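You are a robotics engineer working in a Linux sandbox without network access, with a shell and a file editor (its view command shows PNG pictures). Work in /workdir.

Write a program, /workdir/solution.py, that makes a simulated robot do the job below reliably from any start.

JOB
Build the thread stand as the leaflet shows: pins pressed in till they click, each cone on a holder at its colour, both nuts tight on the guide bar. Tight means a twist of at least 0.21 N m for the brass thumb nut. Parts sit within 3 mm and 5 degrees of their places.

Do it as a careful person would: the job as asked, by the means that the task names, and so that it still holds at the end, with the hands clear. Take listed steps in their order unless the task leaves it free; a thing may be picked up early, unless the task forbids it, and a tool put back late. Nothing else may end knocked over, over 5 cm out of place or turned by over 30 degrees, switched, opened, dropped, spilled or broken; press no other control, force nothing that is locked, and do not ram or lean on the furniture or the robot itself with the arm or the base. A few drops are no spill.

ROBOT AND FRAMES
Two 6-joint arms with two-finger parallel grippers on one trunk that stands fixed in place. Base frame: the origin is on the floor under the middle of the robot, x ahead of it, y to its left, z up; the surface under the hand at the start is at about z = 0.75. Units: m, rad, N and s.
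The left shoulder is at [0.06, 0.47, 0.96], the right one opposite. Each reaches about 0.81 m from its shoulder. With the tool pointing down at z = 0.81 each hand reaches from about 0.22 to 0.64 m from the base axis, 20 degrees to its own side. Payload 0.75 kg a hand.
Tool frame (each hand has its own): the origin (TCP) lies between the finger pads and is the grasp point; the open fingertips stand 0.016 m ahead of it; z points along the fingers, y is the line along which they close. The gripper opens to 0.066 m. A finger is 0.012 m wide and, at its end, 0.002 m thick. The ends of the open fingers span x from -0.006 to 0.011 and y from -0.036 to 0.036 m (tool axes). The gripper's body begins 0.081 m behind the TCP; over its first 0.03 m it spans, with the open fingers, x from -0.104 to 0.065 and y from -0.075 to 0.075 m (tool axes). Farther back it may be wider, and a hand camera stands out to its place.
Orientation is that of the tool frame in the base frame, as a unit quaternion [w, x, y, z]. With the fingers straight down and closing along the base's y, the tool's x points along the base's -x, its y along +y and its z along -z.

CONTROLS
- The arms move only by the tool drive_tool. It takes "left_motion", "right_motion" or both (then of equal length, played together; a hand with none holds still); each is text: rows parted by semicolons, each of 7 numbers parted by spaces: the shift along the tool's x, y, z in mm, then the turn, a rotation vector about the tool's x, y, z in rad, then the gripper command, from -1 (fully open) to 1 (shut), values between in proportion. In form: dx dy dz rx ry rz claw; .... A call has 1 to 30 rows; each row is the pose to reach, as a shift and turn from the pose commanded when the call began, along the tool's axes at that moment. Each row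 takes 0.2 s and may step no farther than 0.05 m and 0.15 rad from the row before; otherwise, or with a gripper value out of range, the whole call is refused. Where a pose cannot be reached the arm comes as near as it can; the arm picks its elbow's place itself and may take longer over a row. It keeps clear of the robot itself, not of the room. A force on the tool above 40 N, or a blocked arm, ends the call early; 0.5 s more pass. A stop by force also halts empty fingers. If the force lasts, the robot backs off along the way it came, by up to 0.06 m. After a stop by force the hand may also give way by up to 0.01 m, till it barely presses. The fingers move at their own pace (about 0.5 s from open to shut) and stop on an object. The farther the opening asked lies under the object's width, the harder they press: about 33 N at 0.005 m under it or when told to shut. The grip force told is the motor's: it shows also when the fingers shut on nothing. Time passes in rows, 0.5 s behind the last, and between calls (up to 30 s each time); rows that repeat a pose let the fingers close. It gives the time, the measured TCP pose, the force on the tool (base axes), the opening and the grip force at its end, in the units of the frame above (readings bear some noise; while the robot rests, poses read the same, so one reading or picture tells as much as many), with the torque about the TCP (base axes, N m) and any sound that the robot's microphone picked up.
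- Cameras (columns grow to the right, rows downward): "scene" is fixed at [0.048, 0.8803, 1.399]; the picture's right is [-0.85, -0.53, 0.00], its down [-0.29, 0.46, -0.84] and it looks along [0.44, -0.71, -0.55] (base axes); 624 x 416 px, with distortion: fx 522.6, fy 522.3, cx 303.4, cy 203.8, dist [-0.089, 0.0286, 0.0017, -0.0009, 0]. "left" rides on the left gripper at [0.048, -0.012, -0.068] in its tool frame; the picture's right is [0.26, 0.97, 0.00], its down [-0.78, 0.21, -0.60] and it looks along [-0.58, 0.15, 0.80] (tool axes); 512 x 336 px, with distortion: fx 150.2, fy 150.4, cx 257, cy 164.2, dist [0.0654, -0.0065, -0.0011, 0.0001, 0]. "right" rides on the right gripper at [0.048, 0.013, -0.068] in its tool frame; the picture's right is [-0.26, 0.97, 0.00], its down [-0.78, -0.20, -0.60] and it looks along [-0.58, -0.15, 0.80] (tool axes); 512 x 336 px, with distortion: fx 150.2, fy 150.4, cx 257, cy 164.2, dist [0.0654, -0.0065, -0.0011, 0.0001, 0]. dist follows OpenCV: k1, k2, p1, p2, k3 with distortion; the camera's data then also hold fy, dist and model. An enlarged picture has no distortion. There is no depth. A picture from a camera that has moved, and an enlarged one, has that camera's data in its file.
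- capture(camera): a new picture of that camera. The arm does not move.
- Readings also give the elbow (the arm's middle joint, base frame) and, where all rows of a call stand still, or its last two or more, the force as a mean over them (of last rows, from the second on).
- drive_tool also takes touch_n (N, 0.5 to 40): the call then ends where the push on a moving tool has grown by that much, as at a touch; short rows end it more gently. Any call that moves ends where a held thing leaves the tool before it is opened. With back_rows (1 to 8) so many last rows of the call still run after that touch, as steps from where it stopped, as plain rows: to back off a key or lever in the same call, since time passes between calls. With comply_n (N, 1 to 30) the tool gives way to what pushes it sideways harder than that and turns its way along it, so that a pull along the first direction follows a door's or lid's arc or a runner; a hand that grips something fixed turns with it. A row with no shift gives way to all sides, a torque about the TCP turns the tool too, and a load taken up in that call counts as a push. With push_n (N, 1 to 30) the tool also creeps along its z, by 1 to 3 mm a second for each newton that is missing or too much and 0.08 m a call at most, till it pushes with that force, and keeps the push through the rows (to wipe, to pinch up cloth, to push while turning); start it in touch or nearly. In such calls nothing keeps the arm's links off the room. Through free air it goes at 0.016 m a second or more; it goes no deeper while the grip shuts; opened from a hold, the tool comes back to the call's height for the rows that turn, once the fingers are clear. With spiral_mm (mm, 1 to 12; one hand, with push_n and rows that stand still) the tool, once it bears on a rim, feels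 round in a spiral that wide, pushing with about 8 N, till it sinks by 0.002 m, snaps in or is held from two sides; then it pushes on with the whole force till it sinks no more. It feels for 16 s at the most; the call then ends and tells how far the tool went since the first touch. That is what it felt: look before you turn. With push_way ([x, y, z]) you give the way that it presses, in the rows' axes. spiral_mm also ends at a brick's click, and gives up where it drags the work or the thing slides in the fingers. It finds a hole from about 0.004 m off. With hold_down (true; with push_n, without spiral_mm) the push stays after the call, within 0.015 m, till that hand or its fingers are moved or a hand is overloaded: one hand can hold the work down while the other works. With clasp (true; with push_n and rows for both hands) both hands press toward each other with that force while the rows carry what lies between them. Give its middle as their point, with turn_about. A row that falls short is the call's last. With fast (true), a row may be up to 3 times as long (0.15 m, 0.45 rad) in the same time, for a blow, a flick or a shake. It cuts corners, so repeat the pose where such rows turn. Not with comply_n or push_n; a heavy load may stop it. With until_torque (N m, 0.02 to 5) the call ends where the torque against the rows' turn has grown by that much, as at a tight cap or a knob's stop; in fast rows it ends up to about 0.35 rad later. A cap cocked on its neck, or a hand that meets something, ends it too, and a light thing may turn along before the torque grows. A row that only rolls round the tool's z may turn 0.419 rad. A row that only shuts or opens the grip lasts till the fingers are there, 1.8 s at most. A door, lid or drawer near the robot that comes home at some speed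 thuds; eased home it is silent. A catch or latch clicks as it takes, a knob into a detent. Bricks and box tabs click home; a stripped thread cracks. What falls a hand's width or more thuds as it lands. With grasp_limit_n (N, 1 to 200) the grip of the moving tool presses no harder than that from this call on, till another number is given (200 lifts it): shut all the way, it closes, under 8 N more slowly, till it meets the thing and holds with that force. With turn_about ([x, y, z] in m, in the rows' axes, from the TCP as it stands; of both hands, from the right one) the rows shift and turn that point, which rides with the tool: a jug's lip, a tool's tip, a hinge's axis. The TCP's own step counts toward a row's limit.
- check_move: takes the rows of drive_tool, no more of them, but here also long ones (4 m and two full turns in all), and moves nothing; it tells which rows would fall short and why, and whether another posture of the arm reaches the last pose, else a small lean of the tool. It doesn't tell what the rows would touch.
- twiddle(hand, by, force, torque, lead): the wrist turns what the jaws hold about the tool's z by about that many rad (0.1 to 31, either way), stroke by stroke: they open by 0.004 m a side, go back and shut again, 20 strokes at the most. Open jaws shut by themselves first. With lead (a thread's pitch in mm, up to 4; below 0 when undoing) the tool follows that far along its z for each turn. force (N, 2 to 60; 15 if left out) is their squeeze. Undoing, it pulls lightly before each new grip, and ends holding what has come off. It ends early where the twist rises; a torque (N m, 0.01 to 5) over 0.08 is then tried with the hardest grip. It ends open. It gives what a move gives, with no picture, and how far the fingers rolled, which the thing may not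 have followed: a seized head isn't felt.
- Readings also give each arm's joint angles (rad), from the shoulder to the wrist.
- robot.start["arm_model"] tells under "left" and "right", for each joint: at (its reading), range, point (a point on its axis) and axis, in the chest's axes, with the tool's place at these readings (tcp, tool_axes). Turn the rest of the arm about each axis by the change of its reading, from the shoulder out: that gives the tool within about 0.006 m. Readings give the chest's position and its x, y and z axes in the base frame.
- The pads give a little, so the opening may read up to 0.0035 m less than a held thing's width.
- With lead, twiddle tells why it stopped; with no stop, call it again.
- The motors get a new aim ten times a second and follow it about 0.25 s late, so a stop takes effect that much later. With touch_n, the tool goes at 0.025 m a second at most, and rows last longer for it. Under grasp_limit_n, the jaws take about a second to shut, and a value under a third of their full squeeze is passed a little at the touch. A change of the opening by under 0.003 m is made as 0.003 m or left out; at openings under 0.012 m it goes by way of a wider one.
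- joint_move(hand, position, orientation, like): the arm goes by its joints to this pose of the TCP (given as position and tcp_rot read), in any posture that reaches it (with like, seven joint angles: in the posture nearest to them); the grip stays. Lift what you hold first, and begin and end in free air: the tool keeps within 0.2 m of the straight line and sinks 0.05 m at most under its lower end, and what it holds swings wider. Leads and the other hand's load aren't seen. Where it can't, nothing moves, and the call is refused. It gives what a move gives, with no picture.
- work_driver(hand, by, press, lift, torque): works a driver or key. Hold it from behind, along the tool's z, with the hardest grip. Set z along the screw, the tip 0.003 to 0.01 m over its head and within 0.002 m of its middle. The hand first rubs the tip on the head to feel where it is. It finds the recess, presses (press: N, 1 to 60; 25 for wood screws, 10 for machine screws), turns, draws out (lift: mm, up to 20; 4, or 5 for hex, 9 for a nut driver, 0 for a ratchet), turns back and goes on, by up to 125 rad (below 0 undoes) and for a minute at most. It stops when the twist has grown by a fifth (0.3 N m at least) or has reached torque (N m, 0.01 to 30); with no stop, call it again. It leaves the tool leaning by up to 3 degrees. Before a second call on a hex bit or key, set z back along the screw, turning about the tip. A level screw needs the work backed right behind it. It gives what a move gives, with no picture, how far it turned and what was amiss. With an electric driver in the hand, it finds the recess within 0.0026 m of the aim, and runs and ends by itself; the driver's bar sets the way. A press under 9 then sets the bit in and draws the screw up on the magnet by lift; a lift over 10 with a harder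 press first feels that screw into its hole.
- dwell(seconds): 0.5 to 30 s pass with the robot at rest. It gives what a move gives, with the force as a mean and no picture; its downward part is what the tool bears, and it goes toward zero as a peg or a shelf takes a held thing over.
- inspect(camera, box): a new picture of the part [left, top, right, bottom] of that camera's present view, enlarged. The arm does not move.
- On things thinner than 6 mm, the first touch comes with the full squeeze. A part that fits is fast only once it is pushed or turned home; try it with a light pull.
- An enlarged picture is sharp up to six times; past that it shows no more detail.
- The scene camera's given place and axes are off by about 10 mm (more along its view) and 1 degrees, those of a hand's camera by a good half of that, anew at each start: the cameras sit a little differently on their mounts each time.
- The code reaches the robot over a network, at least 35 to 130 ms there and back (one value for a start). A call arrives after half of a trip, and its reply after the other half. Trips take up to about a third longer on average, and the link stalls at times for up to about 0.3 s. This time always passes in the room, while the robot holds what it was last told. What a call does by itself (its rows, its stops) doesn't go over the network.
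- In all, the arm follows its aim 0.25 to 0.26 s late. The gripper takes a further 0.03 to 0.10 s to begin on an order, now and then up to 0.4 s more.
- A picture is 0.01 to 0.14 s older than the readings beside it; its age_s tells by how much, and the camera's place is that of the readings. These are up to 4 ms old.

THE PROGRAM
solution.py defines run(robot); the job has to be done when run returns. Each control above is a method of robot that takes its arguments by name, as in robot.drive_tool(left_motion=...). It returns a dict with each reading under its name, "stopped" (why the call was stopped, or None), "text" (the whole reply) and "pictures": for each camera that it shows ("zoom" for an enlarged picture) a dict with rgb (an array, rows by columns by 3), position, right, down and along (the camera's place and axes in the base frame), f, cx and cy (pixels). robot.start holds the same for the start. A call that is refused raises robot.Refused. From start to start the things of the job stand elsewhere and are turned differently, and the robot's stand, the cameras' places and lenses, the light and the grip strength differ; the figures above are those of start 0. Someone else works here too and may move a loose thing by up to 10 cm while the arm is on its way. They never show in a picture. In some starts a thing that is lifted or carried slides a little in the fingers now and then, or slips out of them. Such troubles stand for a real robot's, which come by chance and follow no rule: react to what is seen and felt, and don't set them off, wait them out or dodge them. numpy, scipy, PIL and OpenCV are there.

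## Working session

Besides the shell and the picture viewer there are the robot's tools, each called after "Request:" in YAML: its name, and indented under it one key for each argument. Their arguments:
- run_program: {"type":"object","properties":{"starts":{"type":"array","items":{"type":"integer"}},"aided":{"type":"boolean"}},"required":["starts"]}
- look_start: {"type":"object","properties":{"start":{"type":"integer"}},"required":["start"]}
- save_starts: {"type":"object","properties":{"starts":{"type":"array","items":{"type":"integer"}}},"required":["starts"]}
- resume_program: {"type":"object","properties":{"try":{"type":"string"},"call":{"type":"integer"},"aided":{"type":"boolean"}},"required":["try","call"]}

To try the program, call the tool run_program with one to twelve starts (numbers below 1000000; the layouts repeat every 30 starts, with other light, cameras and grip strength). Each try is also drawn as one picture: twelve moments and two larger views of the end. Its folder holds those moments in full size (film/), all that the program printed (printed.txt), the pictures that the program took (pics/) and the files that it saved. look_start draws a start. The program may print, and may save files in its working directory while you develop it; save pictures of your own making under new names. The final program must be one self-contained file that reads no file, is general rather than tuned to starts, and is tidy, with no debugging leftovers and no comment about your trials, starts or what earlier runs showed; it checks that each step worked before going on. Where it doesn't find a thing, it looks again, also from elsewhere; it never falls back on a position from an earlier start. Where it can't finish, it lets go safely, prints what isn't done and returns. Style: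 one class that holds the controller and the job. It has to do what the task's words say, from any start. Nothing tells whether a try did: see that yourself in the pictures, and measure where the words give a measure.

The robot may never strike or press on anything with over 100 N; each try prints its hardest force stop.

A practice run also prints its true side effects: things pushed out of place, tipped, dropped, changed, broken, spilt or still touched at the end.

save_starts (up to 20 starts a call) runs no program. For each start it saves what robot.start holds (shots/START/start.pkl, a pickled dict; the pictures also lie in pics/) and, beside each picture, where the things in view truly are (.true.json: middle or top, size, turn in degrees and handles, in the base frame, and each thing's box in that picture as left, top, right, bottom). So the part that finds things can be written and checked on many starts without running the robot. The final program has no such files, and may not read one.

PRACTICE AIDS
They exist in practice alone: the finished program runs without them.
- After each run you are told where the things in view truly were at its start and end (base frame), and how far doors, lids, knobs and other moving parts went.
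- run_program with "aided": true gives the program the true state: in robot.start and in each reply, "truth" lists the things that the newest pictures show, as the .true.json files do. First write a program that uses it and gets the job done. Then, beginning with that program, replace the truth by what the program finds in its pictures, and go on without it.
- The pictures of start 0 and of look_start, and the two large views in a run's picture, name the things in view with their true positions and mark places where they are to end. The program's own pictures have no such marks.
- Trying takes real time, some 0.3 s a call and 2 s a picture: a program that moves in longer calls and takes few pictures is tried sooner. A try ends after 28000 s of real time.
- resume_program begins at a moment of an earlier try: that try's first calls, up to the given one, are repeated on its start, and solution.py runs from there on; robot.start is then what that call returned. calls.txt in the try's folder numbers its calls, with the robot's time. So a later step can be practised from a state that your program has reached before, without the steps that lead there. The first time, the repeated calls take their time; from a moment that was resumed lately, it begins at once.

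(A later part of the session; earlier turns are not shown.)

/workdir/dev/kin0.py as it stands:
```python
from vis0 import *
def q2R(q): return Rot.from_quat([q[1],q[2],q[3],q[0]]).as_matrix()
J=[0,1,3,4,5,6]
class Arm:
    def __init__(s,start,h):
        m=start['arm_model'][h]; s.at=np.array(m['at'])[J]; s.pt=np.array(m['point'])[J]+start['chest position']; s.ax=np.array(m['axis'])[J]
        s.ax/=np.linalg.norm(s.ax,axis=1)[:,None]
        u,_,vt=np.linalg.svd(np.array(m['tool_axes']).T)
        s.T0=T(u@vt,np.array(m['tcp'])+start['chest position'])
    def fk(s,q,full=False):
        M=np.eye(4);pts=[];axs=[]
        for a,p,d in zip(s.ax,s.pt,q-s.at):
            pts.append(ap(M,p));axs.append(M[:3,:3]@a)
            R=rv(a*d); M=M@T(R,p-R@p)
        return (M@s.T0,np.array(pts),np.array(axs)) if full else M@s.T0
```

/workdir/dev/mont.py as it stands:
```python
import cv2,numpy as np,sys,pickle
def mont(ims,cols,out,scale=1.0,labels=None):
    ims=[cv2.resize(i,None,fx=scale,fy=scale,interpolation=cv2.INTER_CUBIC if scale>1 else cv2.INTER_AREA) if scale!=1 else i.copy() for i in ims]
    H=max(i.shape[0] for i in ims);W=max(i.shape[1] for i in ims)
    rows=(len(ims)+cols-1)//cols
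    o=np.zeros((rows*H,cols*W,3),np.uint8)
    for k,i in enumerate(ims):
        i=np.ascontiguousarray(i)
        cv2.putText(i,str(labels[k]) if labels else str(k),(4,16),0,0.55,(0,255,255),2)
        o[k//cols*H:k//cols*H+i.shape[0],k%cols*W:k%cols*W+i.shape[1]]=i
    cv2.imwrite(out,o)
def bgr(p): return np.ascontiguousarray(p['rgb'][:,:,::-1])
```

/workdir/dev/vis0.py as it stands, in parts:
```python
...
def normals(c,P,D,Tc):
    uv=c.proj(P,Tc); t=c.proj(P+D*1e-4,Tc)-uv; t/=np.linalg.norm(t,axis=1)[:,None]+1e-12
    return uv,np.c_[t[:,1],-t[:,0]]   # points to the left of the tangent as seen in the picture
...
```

```bash
cd /workdir; mkdir -p src; cat > src/a_head.py <<'EOF'
"""Builds the thread stand of the leaflet with two arms, guided by the hand cameras.

Poses are 4 x 4 matrices in the robot's base frame, lengths are in metres.
"""
from types import SimpleNamespace

import cv2
import numpy as np
from scipy import ndimage
from scipy.optimize import least_squares
from scipy.spatial.transform import Rotation

HANDS = ("left", "right")
TABLE = 0.75
UP = np.array([0.0, 0.0, 1.0])
DOWN = np.diag([-1.0, 1.0, -1.0])
OPEN = 0.066

# The arms: readings of the six real joints, and how far each trails its aim
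# (rad per N m of weight; rad of friction; rad of friction per N m).
JOINTS = [0, 1, 3, 4, 5, 6]
SAG = np.array([0, 2.55, 2.6, 18, 10, 0]) / 1000
FRICTION = np.array([2.5, 3.2, 3.2, 3.0, 3.6, 3.3]) / 1000
LOAD_FRICTION = np.array([0, 1.5, 1.6, 5, 6, 0]) / 1000
STRETCH = 0.606

# The stand's base, in its own frame: x along it, z up from the table.
PLATE = np.array([0.155, 0.067, 0.016])
HOLES = np.array([[x, -0.013, 0.016] for x in (-0.108, -0.036, 0.036, 0.108)])
MARKS = HOLES * [1, 0, 1] + [0, -0.056, 0]
SOCKETS = np.array([[x, 0.047, 0.056] for x in (-0.135, 0.135)])


def rotation(vector):
    return cv2.Rodrigues(np.array(vector, float))[0]


def rotvec(matrix):
    return Rotation.from_matrix(matrix[:3, :3]).as_rotvec()


def pose(rot=np.eye(3), place=(0, 0, 0)):
    out = np.eye(4)
    out[:3, :3], out[:3, 3] = rot, place
    return out


def from_twist(six):
    return pose(rotation(six[3:6]), six[:3])


def to_twist(matrix):
    return np.r_[matrix[:3, 3], rotvec(matrix)]


def inverse(matrix):
    return pose(matrix[:3, :3].T, -matrix[:3, :3].T @ matrix[:3, 3])


def apply(matrix, points):
    return np.asarray(points) @ matrix[:3, :3].T + matrix[:3, 3]


def shifted(matrix, shift):
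    return pose(matrix[:3, :3], matrix[:3, 3] + shift)


def flat_pose(x, y, yaw, z=TABLE):
    return pose(rotation(UP * yaw), (x, y, z))


def heading(matrix):
    return np.arctan2(matrix[1, 0], matrix[0, 0])


def wrap(angle):
    return (angle + np.pi) % (2 * np.pi) - np.pi


def unit(vector):
    return vector / (np.linalg.norm(vector, axis=-1, keepdims=True) + 1e-12)


def square_up(matrix):
    u, _, vt = np.linalg.svd(matrix)
    return u @ vt


def hand_rotation(yaw, pitch=0.0):
    """Fingers down, the camera looking towards yaw, the fingers leaning that way by pitch."""
    return rotation(UP * yaw) @ rotation([0, -pitch, 0]) @ DOWN


def blend(a, b, t):
    """The pose a share t of the way from a to b."""
    turn = rotvec(b[:3, :3] @ a[:3, :3].T)
    return pose(rotation(turn * t) @ a[:3, :3], a[:3, 3] + t * (b[:3, 3] - a[:3, 3]))


def project(view, points, camera=None):
    """Pixels at which points show in a view."""
    local = apply(inverse(view.pose if camera is None else camera), points)
    depth = np.maximum(local[..., 2], 1e-4)
    x, y = local[..., 0] / depth, local[..., 1] / depth
    k1, k2, p1, p2 = view.dist[:4]
    r2 = np.minimum(x * x + y * y, 5)
    gain = 1 + k1 * r2 + k2 * r2 * r2
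    return np.stack([view.f * (x * gain + 2 * p1 * x * y + p2 * (r2 + 2 * x * x)) + view.cx,
                     view.fy * (y * gain + p1 * (r2 + 2 * y * y) + 2 * p2 * x * y) + view.cy], -1)


def rays(view, pixels):
    lens = np.array([[view.f, 0, view.cx], [0, view.fy, view.cy], [0, 0, 1]])
    flat = cv2.undistortPointsIter(np.array(pixels, float).reshape(-1, 1, 2), lens, view.dist,
                                   None, None, (3, 30, 1e-8))[:, 0]
    return unit(np.c_[flat, np.ones(len(flat))]) @ view.pose[:3, :3].T


def on_level(view, pixels, z):
    """Where the rays through pixels meet the level z."""
    way, eye = rays(view, pixels), view.pose[:3, 3]
    return eye + way * ((z - eye[2]) / np.minimum(way[:, 2], -1e-3))[:, None]


def in_picture(view, pixels, margin=3):
    size = np.array(view.rgb.shape[1::-1])
    return ((pixels > margin) & (pixels < size - 1 - margin)).all(-1)


def sample(image, pixels):
    grid = np.asarray(pixels, np.float32)
    single = grid.ndim == 2
    grid = np.ascontiguousarray(grid[:, None] if single else grid)
    out = cv2.remap(image, grid, None, cv2.INTER_LINEAR, borderMode=cv2.BORDER_REPLICATE)
    return out[:, 0] if single else out


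def line_edge(a, b, count, margin=0.12):
    """An edge is an array of rows: a point on it and its direction there."""
    a, b = np.array(a, float), np.array(b, float)
    share = np.linspace(margin, 1 - margin, count)[:, None]
    return np.c_[a + (b - a) * share, np.tile(unit(b - a), (count, 1))]


def box_edge(centre, half, counts, sense=1, margin=0.15):
    """A level rectangle; with sense 1 its inside lies to the left, seen from above."""
    corners = np.array(centre) + np.array([[-1, -1, 0], [1, -1, 0], [1, 1, 0], [-1, 1, 0]]) * [*half[:2], 0]
    sides = [line_edge(corners[i], corners[(i + 1) % 4], counts[i % 2], margin) for i in range(4)]
    return np.vstack(sides) * [1, 1, 1, sense, sense, sense]


def ring_edge(centre, radius, count, sense=1):
    """A level circle; with sense 1 its inside lies to the left, seen from above."""
    angle = np.arange(count) * 2 * np.pi / count
    out = np.c_[np.cos(angle), np.sin(angle), 0 * angle]
    return np.c_[np.array(centre) + radius * out, sense * np.cross(UP, out)]


def moved_edge(matrix, edge):
    return np.c_[apply(matrix, edge[:, :3]), edge[:, 3:] @ matrix[:3, :3].T]


def edge_pixels(view, edge, camera=None):
    """An edge's pixels, and its normals there, which point to its left."""
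    pixels = project(view, edge[:, :3], camera)
    along = unit(project(view, edge[:, :3] + 1e-4 * edge[:, 3:], camera) - pixels)
    return pixels, np.c_[along[:, 1], -along[:, 0]]


def find_steps(image, pixels, normals, reach):
    """The steepest rise of the image along each normal (of a colour image: its steepest change)."""
    offsets = np.arange(-reach - 2, reach + 2.01, 0.5)
    along = np.c_[-normals[:, 1], normals[:, 0]]
    grid = pixels[:, None] + normals[:, None] * offsets[None, :, None]
    profile = sum(sample(image, grid + k * along[:, None]) for k in (-1, 0, 1)) / 3
    slope = 2 * ndimage.gaussian_filter1d(profile, 1.6, axis=1, order=1)
    if slope.ndim == 3:
        slope = np.linalg.norm(slope, axis=2)
    peak = np.zeros(slope.shape, bool)
    peak[:, 4:-4] = (slope[:, 4:-4] >= slope[:, 3:-5]) & (slope[:, 4:-4] >= slope[:, 5:-3])
    score = np.maximum(slope, 0) * peak * np.exp(-0.5 * (offsets / reach) ** 2)
    best = np.clip(score.argmax(1), 1, len(offsets) - 2)
    row = np.arange(len(pixels))
    before, top, after = slope[row, best - 1], slope[row, best], slope[row, best + 1]
    strength = top * (score[row, best] > 0)
    fine = np.clip(0.25 * (before - after) / np.minimum(before - 2 * top + after, -1e-6), -0.5, 0.5)
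    return pixels + normals * (offsets[best] + fine)[:, None], strength


def base_edges():
    """The edges of the base, with its light faces to their left."""
    edges = [box_edge((0, 0, PLATE[2]), PLATE, (30, 14), margin=0.04)]
    edges += [box_edge(mark, (0.01985, 0.00685), (6, 4), -1) for mark in MARKS]
    edges += [ring_edge(hole, 0.0037, 10, -1) for hole in HOLES]
    for socket in SOCKETS:
        edges += [box_edge(socket, (0.014, 0.014), (5, 5)), box_edge(socket, (0.0073, 0.0073), (4, 4), -1)]
    return np.vstack(edges)


class Unfinished(Exception):
    """A step of the job could not be done."""

EOF
cat > src/b_arm.py <<'EOF'

class ThreadStandBuilder:
    """The controller of both arms, and the job."""

    def __init__(self, robot):
        self.robot = robot
        self.reading = robot.start
        self.arms = {hand: self.new_arm(hand) for hand in HANDS}
        self.base = None

    # ---------------------------------------------------------------- kinematics

    def new_arm(self, hand):
        start = self.robot.start
        model = start["arm_model"][hand]
        chest = pose(square_up(np.array(start["chest axes"]).T), start["chest position"])
        tool = chest @ pose(square_up(np.array(model["tool_axes"]).T), model["tcp"])
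        picture = start["pictures"][hand]
        return SimpleNamespace(
            hand=hand, side=1 if hand == "left" else -1, rest_tool=tool,
            rest=np.array(model["at"])[JOINTS], limits=np.array(model["range"])[JOINTS],
            points=apply(chest, np.array(model["point"])[JOINTS]),
            axes=unit(np.array(model["axis"])[JOINTS]) @ chest[:3, :3].T,
            nominal_mount=inverse(self.read_tool(hand)) @ self.read_camera(picture),
            mount=np.zeros(6), offsets=np.zeros(6), sense=np.zeros(6), aim=None, claw=-1.0,
            sightings=[], held=None)

    def read_tool(self, hand):
        w, x, y, z = self.reading[hand + "_tcp_rot"]
        return pose(Rotation.from_quat([x, y, z, w]).as_matrix(), self.reading[hand + "_position"])

    @staticmethod
    def read_camera(picture):
        axes = np.array([picture["right"], picture["down"], picture["along"]]).T
        return pose(square_up(axes), picture["position"])

    @staticmethod
    def chain(arm, angles):
        """The tool's pose at these joint angles, with a point on each joint's axis, and the axes."""
        rot, place, points, axes = np.eye(3), np.zeros(3), [], []
        for point, axis, turn in zip(arm.points, arm.axes, angles - arm.rest):
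            points.append(rot @ point + place)
            axes.append(rot @ axis)
            rot = rot @ rotation(axis * turn)
            place = points[-1] - rot @ point
        return pose(rot, place) @ arm.rest_tool, np.array(points), np.array(axes)

    def solve(self, arm, target, angles):
        """The joint angles near the given ones that put the tool at target, or None."""
        for _ in range(30):
            tool, points, axes = self.chain(arm, angles)
            error = np.r_[target[:3, 3] - tool[:3, 3], rotvec(target[:3, :3] @ tool[:3, :3].T)]
            if np.abs(error).max() < 2e-6:
                return angles
            jacobian = np.c_[np.cross(axes, tool[:3, 3] - points), axes].T
            step = np.linalg.solve(jacobian.T @ jacobian + 1e-7 * np.eye(6), jacobian.T @ error)
            angles = angles + step * min(1.0, 0.5 / np.abs(step).max())
        return None

    def motor_angles(self, arm, tool=None):
        """The motors' angles, finer than they are read, from a read pose of the tool."""
        coarse = np.array(self.reading[arm.hand + "_joint angles"])[JOINTS]
        fine = self.solve(arm, self.read_tool(arm.hand) if tool is None else tool, coarse)
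        return coarse if fine is None else fine

    def tool(self, arm):
        """Where the tool truly is."""
        return self.chain(arm, self.motor_angles(arm) + arm.offsets)[0]

    def lag(self, arm, angles, sense):
        """How far the joints come to rest from their aims after moving in the given senses."""
        tool, points, axes = self.chain(arm, angles)
        weights = [(7.85, (points[1] + points[2]) / 2, 2), (7.85, (points[2] + points[4]) / 2, 3),
                   (8.83, apply(tool, (0.005, 0, -0.11)), 6)]
        torque = np.zeros(6)
        for weight, centre, joints in weights:
            torque[:joints] += (axes * np.cross(centre - points, -weight * UP)).sum(1)[:joints]
        return SAG * torque - sense * (FRICTION + LOAD_FRICTION * np.abs(torque))

    # ---------------------------------------------------------------- motion

    def call(self, control, **arguments):
        reply = getattr(self.robot, control)(**arguments)
        if "left_position" in reply:
            self.reading = reply
        return reply

    def gap(self, arm):
        return self.reading[arm.hand + "_finger_gap"]

    def force(self, arm):
        return np.array(self.reading.get(arm.hand + "_mean force") or self.reading[arm.hand + "_ft_force"])

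    def rows(self, arm, twists):
        text = "; ".join(" ".join(f"{value:.5f}" for value in (*(row[:3] * 1000), *row[3:], arm.claw))
                         for row in twists)
        return {arm.hand + "_motion": text}

    def guess_aim(self, arm):
        """Estimates the pose that is commanded from where the joints have come to rest."""
        angles = self.motor_angles(arm)
        arm.aim = self.chain(arm, angles - self.lag(arm, angles, arm.sense))[0]

    def follow(self, arm, path, hold=0, **options):
        """Drives through true poses, one a row, leading each joint by its sag and friction."""
        if arm.aim is None:
            self.guess_aim(arm)
        angles, aims, senses, sense = self.motor_angles(arm), [], [], arm.sense
        for target in path:
            solved = self.solve(arm, target, angles + arm.offsets)
            if solved is None:
                raise Unfinished(f"the {arm.hand} arm does not reach {np.round(target[:3, 3], 3)}")
            step = solved - arm.offsets - angles
            sense = np.clip(sense + step / 0.001, -1, 1)
            angles = angles + step
            aims.append(self.chain(arm, angles - self.lag(arm, angles, sense))[0])
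            senses.append(sense)
        aims, senses = aims + aims[-1:] * hold, senses + senses[-1:] * hold
        while aims:
            twists, last = [], np.zeros(6)
            while aims and len(twists) < 30:
                row = to_twist(inverse(arm.aim) @ aims[0])
                size = max(np.linalg.norm(row[:3] - last[:3]) / 0.049, np.linalg.norm(row[3:] - last[3:]) / 0.145)
                if twists and np.linalg.norm(row[3:]) > 2.8:
                    break
                last = row if size <= 1 else last + (row - last) / np.ceil(size)
                twists.append(last)
                if size <= 1:
                    aims.pop(0)
                    arm.sense = senses.pop(0)
            reply = self.call("drive_tool", **self.rows(arm, twists), **options)
            arm.aim = arm.aim @ from_twist(last)
            if reply["stopped"]:
                arm.aim = None
                break
        return reply

    def line(self, start, target, step):
        turn = np.linalg.norm(rotvec(inverse(start) @ target))
        count = int(np.ceil(max(np.linalg.norm(target[:3, 3] - start[:3, 3]) / step, turn / 0.11, 1)))
        return [blend(start, target, (k + 1) / count) for k in range(count)]

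    def move(self, arm, *targets, step=0.035, **options):
        """Straight lines through the targets."""
        path = [self.tool(arm)]
        for target in targets:
            path += self.line(path[-1], target, step)
        before = self.motor_angles(arm)
        reply = self.follow(arm, path[1:], **options)
        self.note_rest(arm, before)
        return reply

    def note_rest(self, arm, before):
        """After a move through free air, draws the tracked aim towards what the joints show."""
        if arm.aim is not None:
            tracked = arm.aim
            self.guess_aim(arm)
            far = np.abs(to_twist(inverse(tracked) @ arm.aim) / [1, 1, 1, 3, 3, 3]).max() > 0.008
            arm.aim = blend(tracked, arm.aim, 1.0 if far else 0.3)

    def grip(self, arm, gap, **options):
        """Opens or shuts the fingers to a gap."""
        arm.claw = float(np.clip(1 - 2 * gap / OPEN, -1, 1))
        return self.call("drive_tool", **self.rows(arm, [np.zeros(6)] * 3), **options)

    # ---------------------------------------------------------------- pictures

    def camera(self, arm, angles, offsets=None, mount=None):
        offsets, mount = (arm.offsets, arm.mount) if offsets is None else (offsets, mount)
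        return self.chain(arm, angles + offsets)[0] @ from_twist(mount) @ arm.nominal_mount

    def view(self, arm, box=None):
        """A picture of a hand's camera, or of a part of it enlarged, with its true pose."""
        if box is None:
            picture = self.robot.capture(camera=arm.hand)["pictures"][arm.hand]
        else:
            picture = self.robot.inspect(camera=arm.hand, box=[int(v) for v in box])["pictures"]["zoom"]
        angles = self.motor_angles(arm, self.read_camera(picture) @ inverse(arm.nominal_mount))
        return SimpleNamespace(
            rgb=picture["rgb"].astype(np.float32), f=picture["f"], fy=picture.get("fy", picture["f"]),
            cx=picture["cx"], cy=picture["cy"], dist=np.array(picture.get("dist", np.zeros(5)), float),
            angles=angles, pose=self.camera(arm, angles), tool=self.chain(arm, angles + arm.offsets)[0],
            gap=self.gap(arm), hand=arm.hand)

EOF
cat > dev/t_common.py <<'EOF'
    # ---- dev only
    def truth(self,name,src=None):
        out=[]
        for r in (self.robot.start,self.robot.capture(camera='scene'),self.robot.capture(camera='left'),self.robot.capture(camera='right'))[1:]:
            for t in r['truth']:
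                if name in t['name'] and not any(t['centre']==u['centre'] for u in out): out.append(t)
        return out
    def fit_base(self,view,cam,reaches=(20,12,6,3,2)):
        E=base_edges(); feat=view.rgb.min(2)
        dark=cv2.dilate(cv2.morphologyEx((view.rgb.max(2)<55).astype(np.uint8),cv2.MORPH_OPEN,np.ones((25,25),np.uint8)),np.ones((9,9),np.uint8))
        for r in reaches:
            px,n=edge_pixels(view,E,cam); q,st=find_steps(feat,px,n,r)
            ok=(st>8)&in_picture(view,px)&(sample(dark,q)==0)
            if ok.sum()<20: return cam,(E[ok,:3],q[ok],n[ok])
            x=least_squares(lambda x:((project(view,E[ok,:3],cam@from_twist(x))-q[ok])*n[ok]).sum(1),np.zeros(6),loss='cauchy',f_scale=r/5,x_scale=0.001).x
            cam=cam@from_twist(x)
        ok&=abs(((project(view,E[:,:3],cam)-q)*n).sum(1))<1
        return cam,(E[ok,:3],q[ok],n[ok])
    def calib(self,arm,poses):
        for k,P in enumerate(poses):
            self.move(arm,P); v=self.view(arm)
            c0=inverse(self.base)@v.pose
            tries=[c0@from_twist([0,0,0,a,b,c]) for a in (-.05,0,.05) for b in (-.05,0,.05) for c in (-.07,0,.07)] if k==0 else [c0]
            cam,pts=max((self.fit_base(v,c) for c in tries),key=lambda r:len(r[1][0]))
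            if len(pts[0])>100: arm.sightings.append((v,pts))
            b0=self.base
            def res(x):
                B=b0@flat_pose(*x[12:15],0)
                o=[((project(v,apply(B,P),self.camera(arm,v.angles,x[:6],x[6:12]))-q)*n).sum(1)*0.3 for v,(P,q,n) in arm.sightings]
                return np.concatenate(o+[x[:6]/[.02,.02,.02,.05,.05,.05],x[6:9]/0.005,x[9:12]/0.008,x[12:15]/[0.0005,0.0005,0.005]])
            r=least_squares(res,np.r_[arm.offsets,arm.mount,0,0,0],x_scale=0.001); x=r.x
            arm.offsets,arm.mount=x[:6],x[6:12]; self.base=b0@flat_pose(*x[12:15],0)
            print('calib',len(pts[0]),'rms',round(r.fun[:-15].std()/0.3,2),np.round(np.degrees(x[:6]),2),np.round(x[6:9]*1000,1),np.round(np.degrees(x[9:12]),2),np.round(self.base[:2,3],4),round(np.degrees(heading(self.base)),2))
    def look_pose(self,arm,target,yaw,pitch,back=0.1,z=0.95):
        R=hand_rotation(np.radians(yaw),np.radians(pitch)); d=np.array([np.cos(np.radians(yaw)),np.sin(np.radians(yaw)),0])
        p=np.array(target)-d*back; p[2]=z; return pose(R,p)
    def state(self,arm,msg='',ref=None):
        t=self.tool(arm); L=self.reading; h=arm.hand
        if ref is None: s=f'{np.round(t[:3,3]*1000,1)}'
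        else: s=f'err {np.round((t[:3,3]-ref[:3,3])*1000,1)} {np.round(np.degrees(rotvec(t[:3,:3]@ref[:3,:3].T)),2)}'
        extra=[l for l in L['text'].split('\n') if not l.startswith(('left_','right_','chest','time')) and 'joints allow' not in l]
        print(msg,s,'F',self.force(arm),'M',L[h+'_moment'],'gap',L[h+'_finger_gap'],L[h+'_gripper_force'],'t',L['time'],extra,L['stopped'] or '')
    def dump(self):
        import pickle
        pickle.dump({h:dict(offsets=a.offsets,mount=a.mount,aim=a.aim,claw=a.claw,sense=a.sense) for h,a in self.arms.items()}|{'base':self.base,'views':getattr(self,'kept',[])},open('state.pkl','wb'))
    def keep(self,v,tag=''):
        v.tag=tag; self.__dict__.setdefault('kept',[]).append(v); return v
EOF
cat > dev/e4.py <<'EOF'

def run(robot):
    import time; t0=time.time()
    s=ThreadStandBuilder(robot); R=s.arms['right']; Lf=s.arms['left']
    b=s.truth('base')[0]; s.base=flat_pose(*b['centre'][:2],np.radians(b['yaw']))
    s.move(Lf,pose(hand_rotation(0),[0.3,0.45,1.08]))
    c=s.base[:3,3]
    s.calib(R,[s.look_pose(R,c,45,0,0.08,1.0),s.look_pose(R,c,100,0,0.08,0.95),s.look_pose(R,c,45,30,0.12,0.92),s.look_pose(R,c+[0,-0.05,0],0,0,0.02,0.92)])
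    print('wall',time.time()-t0)
    sock=apply(s.base,SOCKETS[1]); yaw=heading(s.base)+np.pi/2
    G=pose(hand_rotation(yaw),sock-[0,0,0.012])
    s.move(R,shifted(G,UP*0.05)); s.state(R,'above',shifted(G,UP*0.05))
    s.move(R,G,step=0.015); s.state(R,'at',G); s.keep(s.view(R))
    s.grip(R,0); s.state(R,'grip',G); s.keep(s.view(R))
    for k in range(1,5):
        G1=shifted(G,[-0.02*k,-0.02*k,0.001]); s.move(R,G1,step=0.01); s.state(R,'drag',G1); print(s.truth('base'))
    for k in range(1,4):
        G2=pose(rotation(UP*0.25*k)@G1[:3,:3],G1[:3,3]); s.move(R,G2,step=0.01); s.state(R,'turn',G2); print(s.truth('base'))
    G3=shifted(G2,UP*0.015); s.move(R,G3,step=0.005,hold=2); s.state(R,'lift',G3); print(s.truth('base')); s.keep(s.view(R))
    s.move(R,G2,step=0.005); s.grip(R,OPEN); s.move(R,shifted(G2,UP*0.1)); s.dump()
    print('wall',time.time()-t0)
EOF
cat src/a_head.py src/b_arm.py dev/t_common.py dev/e4.py > solution.py
```

```text
(no output)
```

Request:
run_program:
  starts: [18]
  aided: true

```text
start 18: the program ran to its end; ended at 35 s after 53 calls; force stops 2, the hardest at 50 N; side effects: none; picture: runs/009_start18/film.png
truly, at the start (base frame, m): thread stand base middle [0.391, -0.046, 0.778], turned -89.0 degrees; cone holder middle [0.24, 0.175, 0.779], turned -90.0 degrees; red thread cone middle [0.347, 0.267, 0.811], turned -46.0 degrees; cone holder middle [0.32, 0.175, 0.779], turned -90.0 degrees; yellow thread cone middle [0.24, 0.265, 0.811], turned -90.0 degrees; cone holder middle [0.4, 0.175, 0.779], turned -90.0 degrees; green thread cone middle [0.516, 0.321, 0.807], turned 74.0 degrees; cone holder middle [0.517, 0.168, 0.779], turned -2.0 degrees; blue thread cone middle [0.244, 0.367, 0.803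], turned 16.0 degrees; square mast middle [0.323, -0.5, 0.861], turned -96.0 degrees; square mast middle [0.317, -0.563, 0.861], turned -96.0 degrees; thread guide bar middle [0.224, -0.425, 0.772], turned -96.0 degrees; spool pin middle [0.343, -0.305, 0.8], turned -96.0 degrees; spool pin middle [0.339, -0.349, 0.8], turned -96.0 degrees; spool pin middle [0.334, -0.394, 0.8], turned -96.0 degrees; spool pin middle [0.329, -0.439, 0.8], turned -96.0 degrees
truly, at the end (base frame, m): thread stand base middle [0.358, -0.119, 0.778], turned -99.0 degrees; cone holder middle [0.24, 0.175, 0.779], turned -90.0 degrees; red thread cone middle [0.347, 0.267, 0.811], turned -46.0 degrees; cone holder middle [0.32, 0.175, 0.779], turned -90.0 degrees; yellow thread cone middle [0.24, 0.265, 0.811], turned -90.0 degrees; cone holder middle [0.4, 0.175, 0.779], turned -90.0 degrees; green thread cone middle [0.516, 0.321, 0.807], turned 74.0 degrees; cone holder middle [0.517, 0.168, 0.779], turned -2.0 degrees; blue thread cone middle [0.244, 0.367, 0.803], turned 16.0 degrees; square mast middle [0.323, -0.5, 0.861], turned -96.0 degrees; square mast middle [0.317, -0.563, 0.861], turned -96.0 degrees; thread guide bar middle [0.224, -0.425, 0.772], turned -96.0 degrees; spool pin middle [0.343, -0.305, 0.8], turned -96.0 degrees; spool pin middle [0.339, -0.349, 0.8], turned -96.0 degrees; spool pin middle [0.334, -0.394, 0.8], turned -96.0 degrees; spool pin middle [0.329, -0.439, 0.8], turned -96.0 degrees
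8.4] M [0.23, 0.03, -0.38] gap 0.0295 33.0 t 22.6 [] 
[{'name': 'thread stand base', 'centre': [0.361, -0.096, 0.778], 'size': [0.31, 0.134, 0.056], 'yaw': -99.0, 'tilt': 0, 'foot_top_z': [0.75, 0.806]}]
drag err [2.  1.9 2.8] [ 0.42 -0.74  1.03] F [ 4.2 13.8 -5.6] M [0.16, 0.12, -0.23] gap 0.0289 33.3 t 24.1 [] 
[{'name': 'thread stand base', 'centre': [0.354, -0.119, 0.778], 'size': [0.31, 0.134, 0.056], 'yaw': -102.0, 'tilt': 0, 'foot_top_z': [0.75, 0.806]}, {'name': 'thread stand base', 'centre': [0.354, -0.12, 0.778], 'size': [0.31, 0.134, 0.056], 'yaw': -101.0, 'tilt': 0, 'foot_top_z': [0.75, 0.806]}]
turn err [ 2.1 -2.5  2.5] [ 0.27 -0.18 -4.81] F [ 0.3 12.6 -0.6] M [0.54, -0.31, -0.9] gap 0.0295 33.2 t 25.4 [] 
[{'name': 'thread stand base', 'centre': [0.354, -0.121, 0.778], 'size': [0.31, 0.134, 0.056], 'yaw': -101.0, 'tilt': 0, 'foot_top_z': [0.75, 0.806]}]
turn err [ -4.7 -19.4  -1.7] [-2.67  2.38  5.95] F [ 1.8  0.3 -1.1] M [0.02, -0.06, 0.01] gap 0.0 25.9 t 27.4 ['stops so far: 1, the hardest at 44 N', 'stopped in row 4 (right hand): the force on the tool passed its limit at 44 N (the readings are from after the stop); the commanded pose is now the measured one'] stopped in row 4 (right hand): the force on the tool passed its limit at 44 N (the readings are from after the stop); the commanded pose is now the measured one
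[{'name': 'thread stand base', 'centre': [0.357, -0.121, 0.778], 'size': [0.31, 0.134, 0.056], 'yaw': -100.0, 'tilt': 0, 'foot_top_z': [0.75, 0.806]}]
turn err [ -4.8 -19.5  -1.7] [-2.95  2.03 -8.37] F [-0.8 -0.2 -0.5] M [0.05, -0.18, -0.03] gap 0.0 25.8 t 28.0 ['stops so far: 1, the hardest at 44 N', 'stopped in row 1 (right hand): the held thing left the tool; the commanded pose is now the measured one'] stopped in row 1 (right hand): the held thing left the tool; the commanded pose is now the measured one
[{'name': 'thread stand base', 'centre': [0.357, -0.121, 0.778], 'size': [0.31, 0.134, 0.056], 'yaw': -100.0, 'tilt': 0, 'foot_top_z': [0.75, 0.806]}]
lift err [  0.4 -16.6  -4. ] [-1.46  1.14 -1.92] F [-1.29 -8.72 -7.13] M [-0.04, 0.16, -0.12] gap 0.0 26.0 t 30.3 ['stops so far: 1, the hardest at 44 N'] 
[{'name': 'thread stand base', 'centre': [0.357, -0.12, 0.778], 'size': [0.31, 0.134, 0.056], 'yaw': -100.0, 'tilt': 0, 'foot_top_z': [0.75, 0.806]}, {'name': 'thread stand base', 'centre': [0.358, -0.12, 0.778], 'size': [0.31, 0.134, 0.056], 'yaw': -100.0, 'tilt': 0, 'foot_top_z': [0.75, 0.806]}]
wall 55.633381366729736
```

```bash
cd /workdir; head -17 runs/009_start18/printed.txt | cut -c1-230; python3 -c "
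import sys; sys.path.insert(0,'dev')
from mont import *
V=pickle.load(open('runs/009_start18/state.pkl','rb'))['views']
mont([v.rgb.astype(np.uint8)[:,:,::-1] for v in V],3,'v/a.png',1)
"
```

```text
calib 238 rms 0.14 [ 0.57 -0.19 -0.04 -2.84  0.96 -5.59] [ 0.1 -0.8 -0.9] [ 0.04  0.02 -0.14] [ 0.391 -0.046] -89.06
calib 273 rms 0.19 [ 0.91  0.16 -0.4  -2.92  0.75 -5.32] [ 2.4 -3.9 -1. ] [-0.09  0.23 -0.14] [ 0.391 -0.046] -89.13
calib 267 rms 0.29 [ 1.35  0.3  -0.61 -3.34  0.86 -4.69] [ 4.3 -3.9 -0.1] [-0.13 -0.04 -0.12] [ 0.3909 -0.0461] -89.26
calib 232 rms 0.27 [ 1.3   0.28 -0.55 -3.31  0.81 -4.59] [ 4.  -3.3 -0.6] [-0.09  0.06 -0.12] [ 0.3907 -0.0463] -89.44
wall 15.68897819519043
above err [-1.4  0.3 -0. ] [-0.2   0.31 -0.25] F [ 0.9 -0.2  1.7] M [-0.08, 0.15, 0.0] gap 0.0659 0.1 t 15.4 [] 
at err [-1.8 -0.7 -0.3] [-0.27  0.22  0.1 ] F [ 0.7 -0.3  2.4] M [-0.03, 0.15, -0.03] gap 0.0659 0.1 t 16.7 [] 
grip err [-2.1 -0.3 -1.5] [-0.04  0.23  0.23] F [0.25 0.27 3.46] M [0.29, 0.29, 0.08] gap 0.0277 33.5 t 18.3 [] 
drag err [-2.3  7.6 -3. ] [ 0.55 -0.21 -2.11] F [ 8.6 11.7 -9.6] M [0.06, -0.03, -0.51] gap 0.0281 33.2 t 19.6 [] 
[{'name': 'thread stand base', 'centre': [0.382, -0.056, 0.778], 'size': [0.31, 0.134, 0.056], 'yaw': -93.0, 'tilt': 0, 'foot_top_z': [0.75, 0.806]}]
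drag err [-4.9  6.8 -1.1] [ 0.17  0.5  -0.02] F [  5.1  12.  -10.5] M [0.23, 0.08, -0.59] gap 0.0293 33.1 t 21.1 [] 
[{'name': 'thread stand base', 'centre': [0.37, -0.075, 0.778], 'size': [0.31, 0.134, 0.056], 'yaw': -97.0, 'tilt': 0, 'foot_top_z': [0.75, 0.806]}, {'name': 'thread stand base', 'centre': [0.37, -0.076, 0.778], 'size': [0.31, 0.1
drag err [-1.9  5.3  0.8] [0.34 0.18 1.48] F [ 5.  12.7 -8.4] M [0.23, 0.03, -0.38] gap 0.0295 33.0 t 22.6 [] 
[{'name': 'thread stand base', 'centre': [0.361, -0.096, 0.778], 'size': [0.31, 0.134, 0.056], 'yaw': -99.0, 'tilt': 0, 'foot_top_z': [0.75, 0.806]}]
drag err [2.  1.9 2.8] [ 0.42 -0.74  1.03] F [ 4.2 13.8 -5.6] M [0.16, 0.12, -0.23] gap 0.0289 33.3 t 24.1 [] 
[{'name': 'thread stand base', 'centre': [0.354, -0.119, 0.778], 'size': [0.31, 0.134, 0.056], 'yaw': -102.0, 'tilt': 0, 'foot_top_z': [0.75, 0.806]}, {'name': 'thread stand base', 'centre': [0.354, -0.12, 0.778], 'size': [0.31, 0
turn err [ 2.1 -2.5  2.5] [ 0.27 -0.18 -4.81] F [ 0.3 12.6 -0.6] M [0.54, -0.31, -0.9] gap 0.0295 33.2 t 25.4 [] 
```

View /workdir/runs/009_start18/film.png

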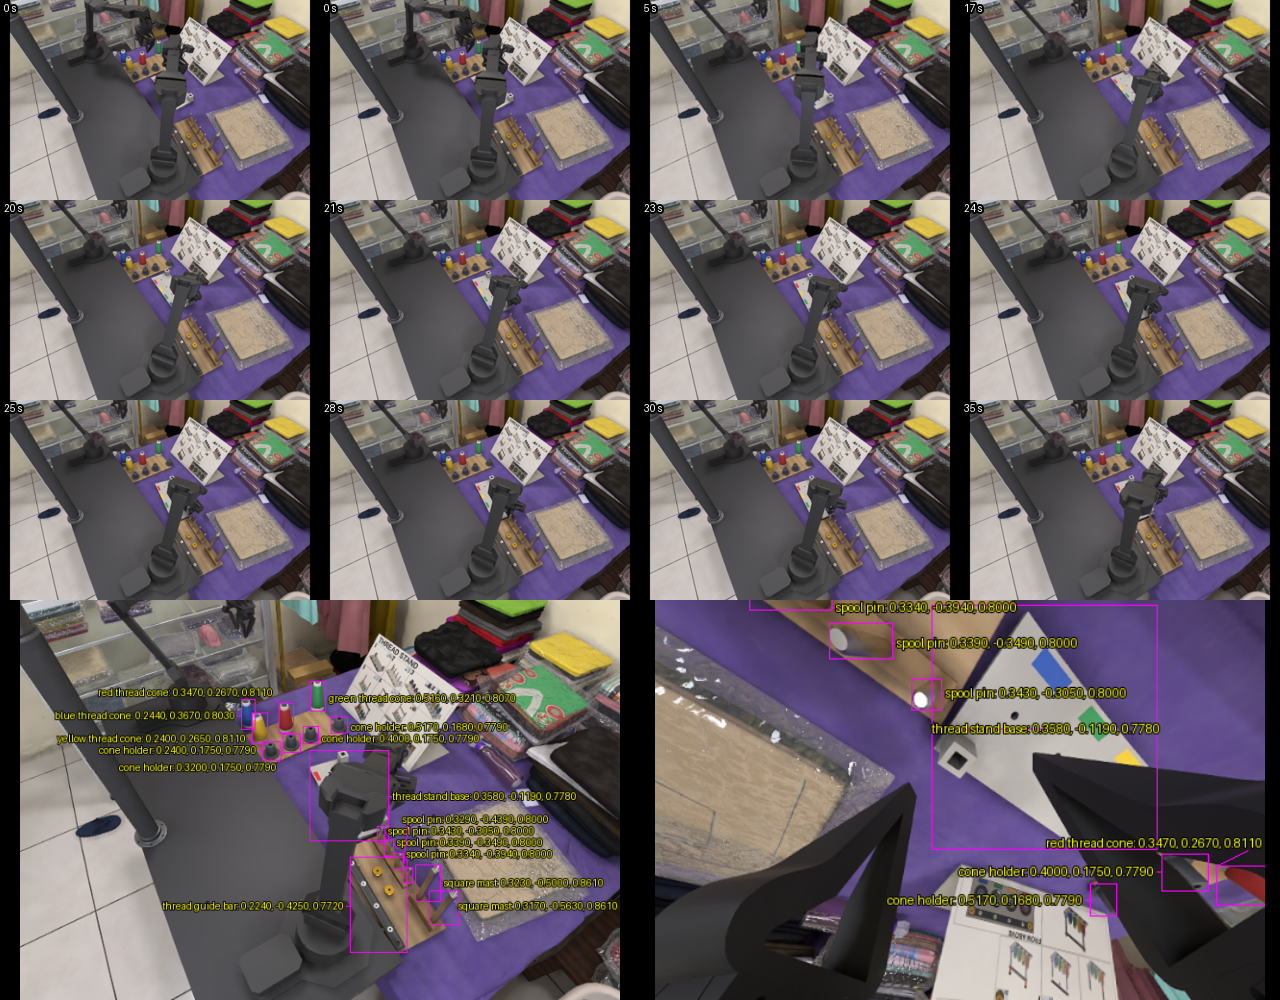

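```bash
cd /workdir; cat >> dev/t_common.py <<'EOF'
    def zoom(self,arm,P,half=43):
        start=self.robot.start['pictures'][arm.hand]
        v=SimpleNamespace(f=start['f'],fy=start['fy'],cx=start['cx'],cy=start['cy'],dist=start['dist'],pose=self.camera(arm,self.motor_angles(arm)))
        u=project(v,np.array(P)); u=np.clip(u,[half,half*.65],[512-half,336-half*.65])
        return self.view(arm,[u[0]-half,u[1]-half*.65,u[0]+half,u[1]+half*.65])
    def scene(self,P,half=52,tag='scene'):
        st=self.robot.start['pictures']['scene']
        v=SimpleNamespace(f=st['f'],fy=st['fy'],cx=st['cx'],cy=st['cy'],dist=st['dist'],pose=self.read_camera(st))
        u=project(v,np.array(P)); u=np.clip(u,[half,half*.66],[624-half,416-half*.66])
        p=self.robot.inspect(camera='scene',box=[int(x) for x in (u[0]-half,u[1]-half*.66,u[0]+half,u[1]+half*.66)])['pictures']['zoom']
        return self.keep(SimpleNamespace(rgb=p['rgb'].astype(np.float32),f=p['f'],fy=p['f'],cx=p['cx'],cy=p['cy'],dist=np.zeros(5),pose=self.read_camera(p)),tag)
    def settle(self,arm,P,tol=0.0007,n=4):
        for k in range(n):
            self.move(arm,P,step=0.02)
            if np.linalg.norm(self.tool(arm)[:3,3]-P[:3,3])<tol: break
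    def push(self,arm,n=10,rows=5,way=-UP,**kw):
        w=self.tool(arm)[:3,:3].T@way
        r=self.call('drive_tool',**self.rows(arm,[np.zeros(6)]*rows),push_n=n,push_way=[float(x) for x in w],**kw); arm.aim=None
        return r
    def load(self,path):
        import pickle
        d=pickle.load(open(path,'rb')); self.base=d['base']
        for h in HANDS: self.arms[h].__dict__.update(d[h])
EOF
cat > dev/show.py <<'EOF'
import sys; sys.path.insert(0,'/workdir/dev')
from mont import *
V=pickle.load(open(sys.argv[1]+'/state.pkl','rb'))['views']
idx=eval(sys.argv[2]) if len(sys.argv)>2 and sys.argv[2]!='all' else range(len(V))
mont([V[i].rgb.astype(np.uint8)[:,:,::-1] for i in idx],int(sys.argv[3]) if len(sys.argv)>3 else 3,'/workdir/v/a.png',float(sys.argv[4]) if len(sys.argv)>4 else 1,[f'{i} {V[i].tag}' for i in idx])
print(len(V))
EOF
cat > dev/e5.py <<'EOF'

def run(robot):
    import time; t0=time.time()
    s=ThreadStandBuilder(robot); R=s.arms['right']; Lf=s.arms['left']
    b=s.truth('base')[0]; s.base=flat_pose(*b['centre'][:2],np.radians(b['yaw']))
    s.move(Lf,pose(hand_rotation(0),[0.3,0.45,1.08]))
    c=s.base[:3,3]
    s.calib(R,[s.look_pose(R,c,45,0,0.08,1.0),s.look_pose(R,c,100,0,0.08,0.95),s.look_pose(R,c,45,30,0.12,0.92),s.look_pose(R,c+[0,-0.05,0],0,0,0.02,0.92),s.look_pose(R,c+[0,-0.12,0],-40,20,0.0,0.92)])
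    s.calib(Lf,[s.look_pose(Lf,c,-55,0,0.15,1.0),s.look_pose(Lf,c,-110,0,0.15,0.95),s.look_pose(Lf,c,-55,30,0.17,0.95),s.look_pose(Lf,c+[0,0.09,0],0,0,0.06,0.95)]) if s.move(R,pose(hand_rotation(0),[0.33,-0.25,1.05])) else 0
    s.move(Lf,pose(hand_rotation(np.radians(-70),np.radians(30)),[0.27,0.12,0.93]))
    pins=sorted(s.truth('pin'),key=lambda t:-t['centre'][1])
    for k in (0,1):
        top=np.array(pins[k]['centre'])+[0,0,0.04]
        G=pose(hand_rotation(np.radians(-40),np.radians(25)),top-[0,0,0.014])
        s.move(R,shifted(G,UP*0.17)); s.grip(R,0.035)
        s.move(R,shifted(G,UP*0.05)); s.keep(s.view(R),'above'); s.keep(s.zoom(R,top,70),'above')
        s.settle(R,G); s.state(R,'at',G)
        s.grip(R,0); s.state(R,'grip',G); held=inverse(s.tool(R))@pose(np.eye(3),top-[0,0,0.08])
        s.move(R,shifted(G,UP*0.04),step=0.01); s.state(R,'lift',shifted(G,UP*0.04))
        s.move(R,shifted(G,UP*0.12))
        hole=apply(s.base,HOLES[3-k])
        P=pose(rotation(UP*np.radians(80)),hole)@inverse(held)
        s.move(R,shifted(P,UP*0.1)); s.settle(R,shifted(P,UP*0.005)); s.state(R,'hover',shifted(P,UP*0.005))
        s.keep(s.view(R),'hover'); s.keep(s.zoom(R,hole+UP*0.01),'hover'); s.keep(s.zoom(Lf,hole+UP*0.03,55),'left')
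        s.push(R,10,3,spiral_mm=4); s.state(R,'spiral',P); s.keep(s.zoom(R,hole+UP*0.01),'spiral')
        for f in (15,25,30):
            s.push(R,f,5); s.state(R,f'push{f}',P)
        s.keep(s.zoom(R,hole+UP*0.01),'pushed')
        print(s.truth('pin'),s.truth('base'))
        s.grip(R,0.03); s.state(R,'open',P); s.move(R,shifted(s.tool(R),UP*0.1)); s.keep(s.zoom(Lf,hole+UP*0.03,55),'left')
        print(s.truth('pin'))
    s.dump()
    print('wall',time.time()-t0)
EOF
cat src/a_head.py src/b_arm.py dev/t_common.py dev/e5.py > solution.py
```

```text
(no output)
```

Request:
run_program:
  starts: [18]
  aided: true

```text
start 18: the program ran to its end; ended at 125 s after 101 calls; force stops 0; side effects: none; picture: runs/010_start18/film.png
truly, at the start (base frame, m): thread stand base middle [0.391, -0.046, 0.778], turned -89.0 degrees; cone holder middle [0.24, 0.175, 0.779], turned -90.0 degrees; red thread cone middle [0.347, 0.267, 0.811], turned -46.0 degrees; cone holder middle [0.32, 0.175, 0.779], turned -90.0 degrees; yellow thread cone middle [0.24, 0.265, 0.811], turned -90.0 degrees; cone holder middle [0.4, 0.175, 0.779], turned -90.0 degrees; green thread cone middle [0.516, 0.321, 0.807], turned 74.0 degrees; cone holder middle [0.517, 0.168, 0.779], turned -2.0 degrees; blue thread cone middle [0.244, 0.367, 0.803], turned 16.0 degrees; square mast middle [0.323, -0.5, 0.861], turned -96.0 degrees; square mast middle [0.317, -0.563, 0.861], turned -96.0 degrees; thread guide bar middle [0.224, -0.425, 0.772], turned -96.0 degrees; spool pin middle [0.343, -0.305, 0.8], turned -96.0 degrees; spool pin middle [0.339, -0.349, 0.8], turned -96.0 degrees; spool pin middle [0.334, -0.394, 0.8], turned -96.0 degrees; spool pin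 middle [0.329, -0.439, 0.8], turned -96.0 degrees
truly, at the end (base frame, m): thread stand base middle [0.391, -0.046, 0.778], turned -89.0 degrees; cone holder middle [0.24, 0.175, 0.779], turned -90.0 degrees; red thread cone middle [0.347, 0.267, 0.811], turned -46.0 degrees; cone holder middle [0.32, 0.175, 0.779], turned -90.0 degrees; yellow thread cone middle [0.24, 0.265, 0.811], turned -90.0 degrees; cone holder middle [0.4, 0.175, 0.779], turned -90.0 degrees; green thread cone middle [0.516, 0.321, 0.807], turned 74.0 degrees; cone holder middle [0.517, 0.168, 0.779], turned -2.0 degrees; blue thread cone middle [0.244, 0.367, 0.803], turned 16.0 degrees; square mast middle [0.323, -0.5, 0.861], turned -96.0 degrees; square mast middle [0.317, -0.563, 0.861], turned -96.0 degrees; thread guide bar middle [0.224, -0.425, 0.772], turned -96.0 degrees; spool pin middle [0.409, -0.129, 0.772], turned -52.0 degrees; spool pin middle [0.413, -0.05, 0.772], turned -49.0 degrees; spool pin middle [0.334, -0.394, 0.8], turned -96.0 degrees; spool pin middle [0.329, -0.439, 0.8], turned -96.0 degrees
12, 0.012, 0.08], 'yaw': -96.0, 'tilt': 0, 'foot_top_z': [0.76, 0.84]}]
at err [-0.4 -0.3 -0.1] [0.06 0.1  0.36] F [-3.  -2.   1.2] M [0.08, -0.01, 0.01] gap 0.0348 0.1 t 87.6 [] 
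grip err [ 0.1 -0.2 -0.3] [-0.07 -0.    0.2 ] F [-3.07 -2.65  1.21] M [0.12, 0.03, 0.04] gap 0.0104 33.3 t 89.0 [] 
lift err [1.3 1.1 0. ] [-0.16 -0.07 -0.09] F [ 0.3 -0.2 -4.8] M [0.1, -0.12, 0.09] gap 0.0104 33.6 t 90.5 [] 
hover err [-0.6  0.4 -0. ] [ 0.05  0.01 -0.  ] F [ 4.3  6.5 -3.2] M [-0.13, 0.06, -0.02] gap 0.0104 33.0 t 98.7 [] 
spiral err [ 2.2  4.5 -3.9] [ 2.09 -1.46 -0.32] F [ 0.73 -0.78  8.88] M [-0.17, -0.01, -0.07] gap 0.0106 32.8 t 117.0 ['the right tool went since the first touch: [-0.0003, 0.0002, -0.0042]'] 
push15 err [ 4.2  6.4 -4.3] [ 2.57 -2.29 -0.05] F [ 1.8  -1.61 13.51] M [-0.33, 0.05, -0.05] gap 0.0106 33.1 t 118.7 [] 
push25 err [  7.4   9.7 -13.7] [ 3.43 -2.85  0.03] F [ 2.18 -1.96 17.94] M [-0.33, 0.0, -0.01] gap 0.0108 33.2 t 120.2 [] 
push30 err [  8.8  10.6 -34.1] [ 3.76 -2.93 -0.29] F [ 4.38 -0.56 17.95] M [-0.29, 0.01, -0.01] gap 0.0108 32.6 t 121.8 [] 
[{'name': 'spool pin', 'centre': [0.409, -0.129, 0.772], 'size': [0.012, 0.012, 0.08], 'yaw': -52.0, 'tilt': 90, 'foot_top_z': [0.763, 0.78]}, {'name': 'spool pin', 'centre': [0.393, -0.067, 0.804], 'size': [0.012, 0.012, 0.08], 'yaw': -27.0, 'tilt': 24, 'foot_top_z': [0.764, 0.843]}, {'name': 'spool pin', 'centre': [0.334, -0.394, 0.8], 'size': [0.012, 0.012, 0.08], 'yaw': -96.0, 'tilt': 0, 'foot_top_z': [0.76, 0.84]}, {'name': 'spool pin', 'centre': [0.329, -0.439, 0.8], 'size': [0.012, 0.012, 0.08], 'yaw': -96.0, 'tilt': 0, 'foot_top_z': [0.76, 0.84]}] [{'name': 'thread stand base', 'centre': [0.391, -0.046, 0.778], 'size': [0.31, 0.134, 0.056], 'yaw': -89.0, 'tilt': 0, 'foot_top_z': [0.75, 0.806]}]
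open err [  1.4   8.3 -45.6] [ 2.6  -1.96  0.28] F [ 1.95 -1.21 13.79] M [-0.26, -0.13, -0.04] gap 0.03 0.9 t 123.5 [] 
[{'name': 'spool pin', 'centre': [0.409, -0.129, 0.772], 'size': [0.012, 0.012, 0.08], 'yaw': -52.0, 'tilt': 90, 'foot_top_z': [0.764, 0.781]}, {'name': 'spool pin', 'centre': [0.413, -0.05, 0.772], 'size': [0.012, 0.012, 0.08], 'yaw': -49.0, 'tilt': 90, 'foot_top_z': [0.764, 0.78]}, {'name': 'spool pin', 'centre': [0.334, -0.394, 0.8], 'size': [0.012, 0.012, 0.08], 'yaw': -96.0, 'tilt': 0, 'foot_top_z': [0.76, 0.84]}, {'name': 'spool pin', 'centre': [0.329, -0.439, 0.8], 'size': [0.012, 0.012, 0.08], 'yaw': -96.0, 'tilt': 0, 'foot_top_z': [0.76, 0.84]}]
wall 162.41388368606567
```

```bash
cd /workdir; grep -v '^\[' runs/010_start18/printed.txt | head -19 | cut -c1-230; python3 dev/show.py runs/010_start18 '[0,1,2,3,4,5,6,7,10,11,12,13]' 4 0.9
```

```text
calib 238 rms 0.14 [ 0.57 -0.19 -0.04 -2.84  0.96 -5.59] [ 0.1 -0.8 -0.9] [ 0.04  0.02 -0.14] [ 0.391 -0.046] -89.06
calib 270 rms 0.19 [ 0.91  0.17 -0.41 -2.92  0.77 -5.31] [ 2.3 -3.8 -1.1] [-0.1   0.23 -0.14] [ 0.391 -0.046] -89.13
calib 266 rms 0.29 [ 1.35  0.31 -0.63 -3.35  0.9  -4.69] [ 4.2 -3.9 -0.1] [-0.15 -0.04 -0.12] [ 0.3908 -0.0462] -89.25
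calib 230 rms 0.28 [ 1.28  0.26 -0.55 -3.29  0.82 -4.62] [ 3.9 -3.1 -0.6] [-0.1   0.09 -0.12] [ 0.3907 -0.0463] -89.44
calib 75 rms 0.26 [ 1.28  0.25 -0.56 -3.28  0.87 -4.48] [ 4.  -3.  -0.5] [-0.1   0.06 -0.11] [ 0.3905 -0.0465] -89.59
calib 245 rms 0.19 [-0.3   0.36  0.09 -0.64  0.37  1.74] [-1.  -0.   0.2] [-0.02  0.04 -0.04] [ 0.3905 -0.0465] -89.61
calib 266 rms 0.19 [-0.02  0.23  0.1  -0.55  0.91  2.15] [-4.2  2.  -0.1] [-0.06 -0.07 -0.05] [ 0.3905 -0.0465] -89.61
calib 255 rms 0.2 [ 0.16  0.24 -0.5  -0.72  1.48  2.39] [-3.5  1.9  3.3] [-0.04 -0.17 -0.06] [ 0.3904 -0.0464] -89.57
calib 225 rms 0.21 [ 0.11  0.09 -0.25 -0.72  1.33  2.42] [-4.2  1.4  3.4] [ 0.01 -0.1  -0.06] [ 0.3904 -0.0464] -89.46
at err [-0.9  1.5  0.5] [0.18 0.19 0.01] F [ 0.8  2.2 -3.1] M [0.11, -0.07, 0.11] gap 0.035 0.0 t 42.5 [] 
grip err [-1.1  1.2  0.6] [ 0.31  0.14 -0.06] F [ 2.8   3.29 -0.43] M [-0.11, 0.06, -0.11] gap 0.0104 33.4 t 43.8 [] 
lift err [0.4 0.8 1. ] [-0.1   0.21 -0.21] F [-0.6  0.4 -4.4] M [0.12, -0.11, 0.09] gap 0.0104 32.8 t 45.2 [] 
hover err [-0.5 -1.4 -0.6] [ 0.25  0.07 -0.15] F [ 3.   4.8 -3.1] M [-0.13, 0.09, -0.05] gap 0.0104 32.5 t 53.7 [] 
spiral err [ 3.   3.1 -3.4] [ 1.7  -1.89 -0.41] F [ 0.29 -0.42  9.15] M [-0.07, -0.1, 0.04] gap 0.0106 32.9 t 71.8 ['the right tool went since the first touch: [0.0002, 0.0008, -0.0039]'] 
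push15 err [ 5.3  5.2 -3.9] [ 2.02 -2.27 -0.14] F [-1.48 -4.26 14.5 ] M [-0.3, 0.13, -0.03] gap 0.0106 33.2 t 73.4 [] 
push25 err [11.9 10.9 -7.5] [ 3.36 -3.69  0.21] F [ 0.57 -3.38 18.86] M [-0.35, 0.01, -0.01] gap 0.0106 33.3 t 74.9 [] 
push30 err [ 13.5  12.5 -25.5] [ 3.82 -3.69 -0.24] F [ 4.67 -0.14 19.51] M [-0.21, 0.04, 0.0] gap 0.0106 32.8 t 76.5 [] 
open err [ -4.3   8.8 -46. ] [ 1.43 -1.18  0.32] F [1.09 0.2  5.1 ] M [0.11, -0.17, 0.03] gap 0.0296 0.0 t 78.2 [] 
at err [-0.4 -0.3 -0.1] [0.06 0.1  0.36] F [-3.  -2.   1.2] M [0.08, -0.01, 0.01] gap 0.0348 0.1 t 87.6 [] 
16
```

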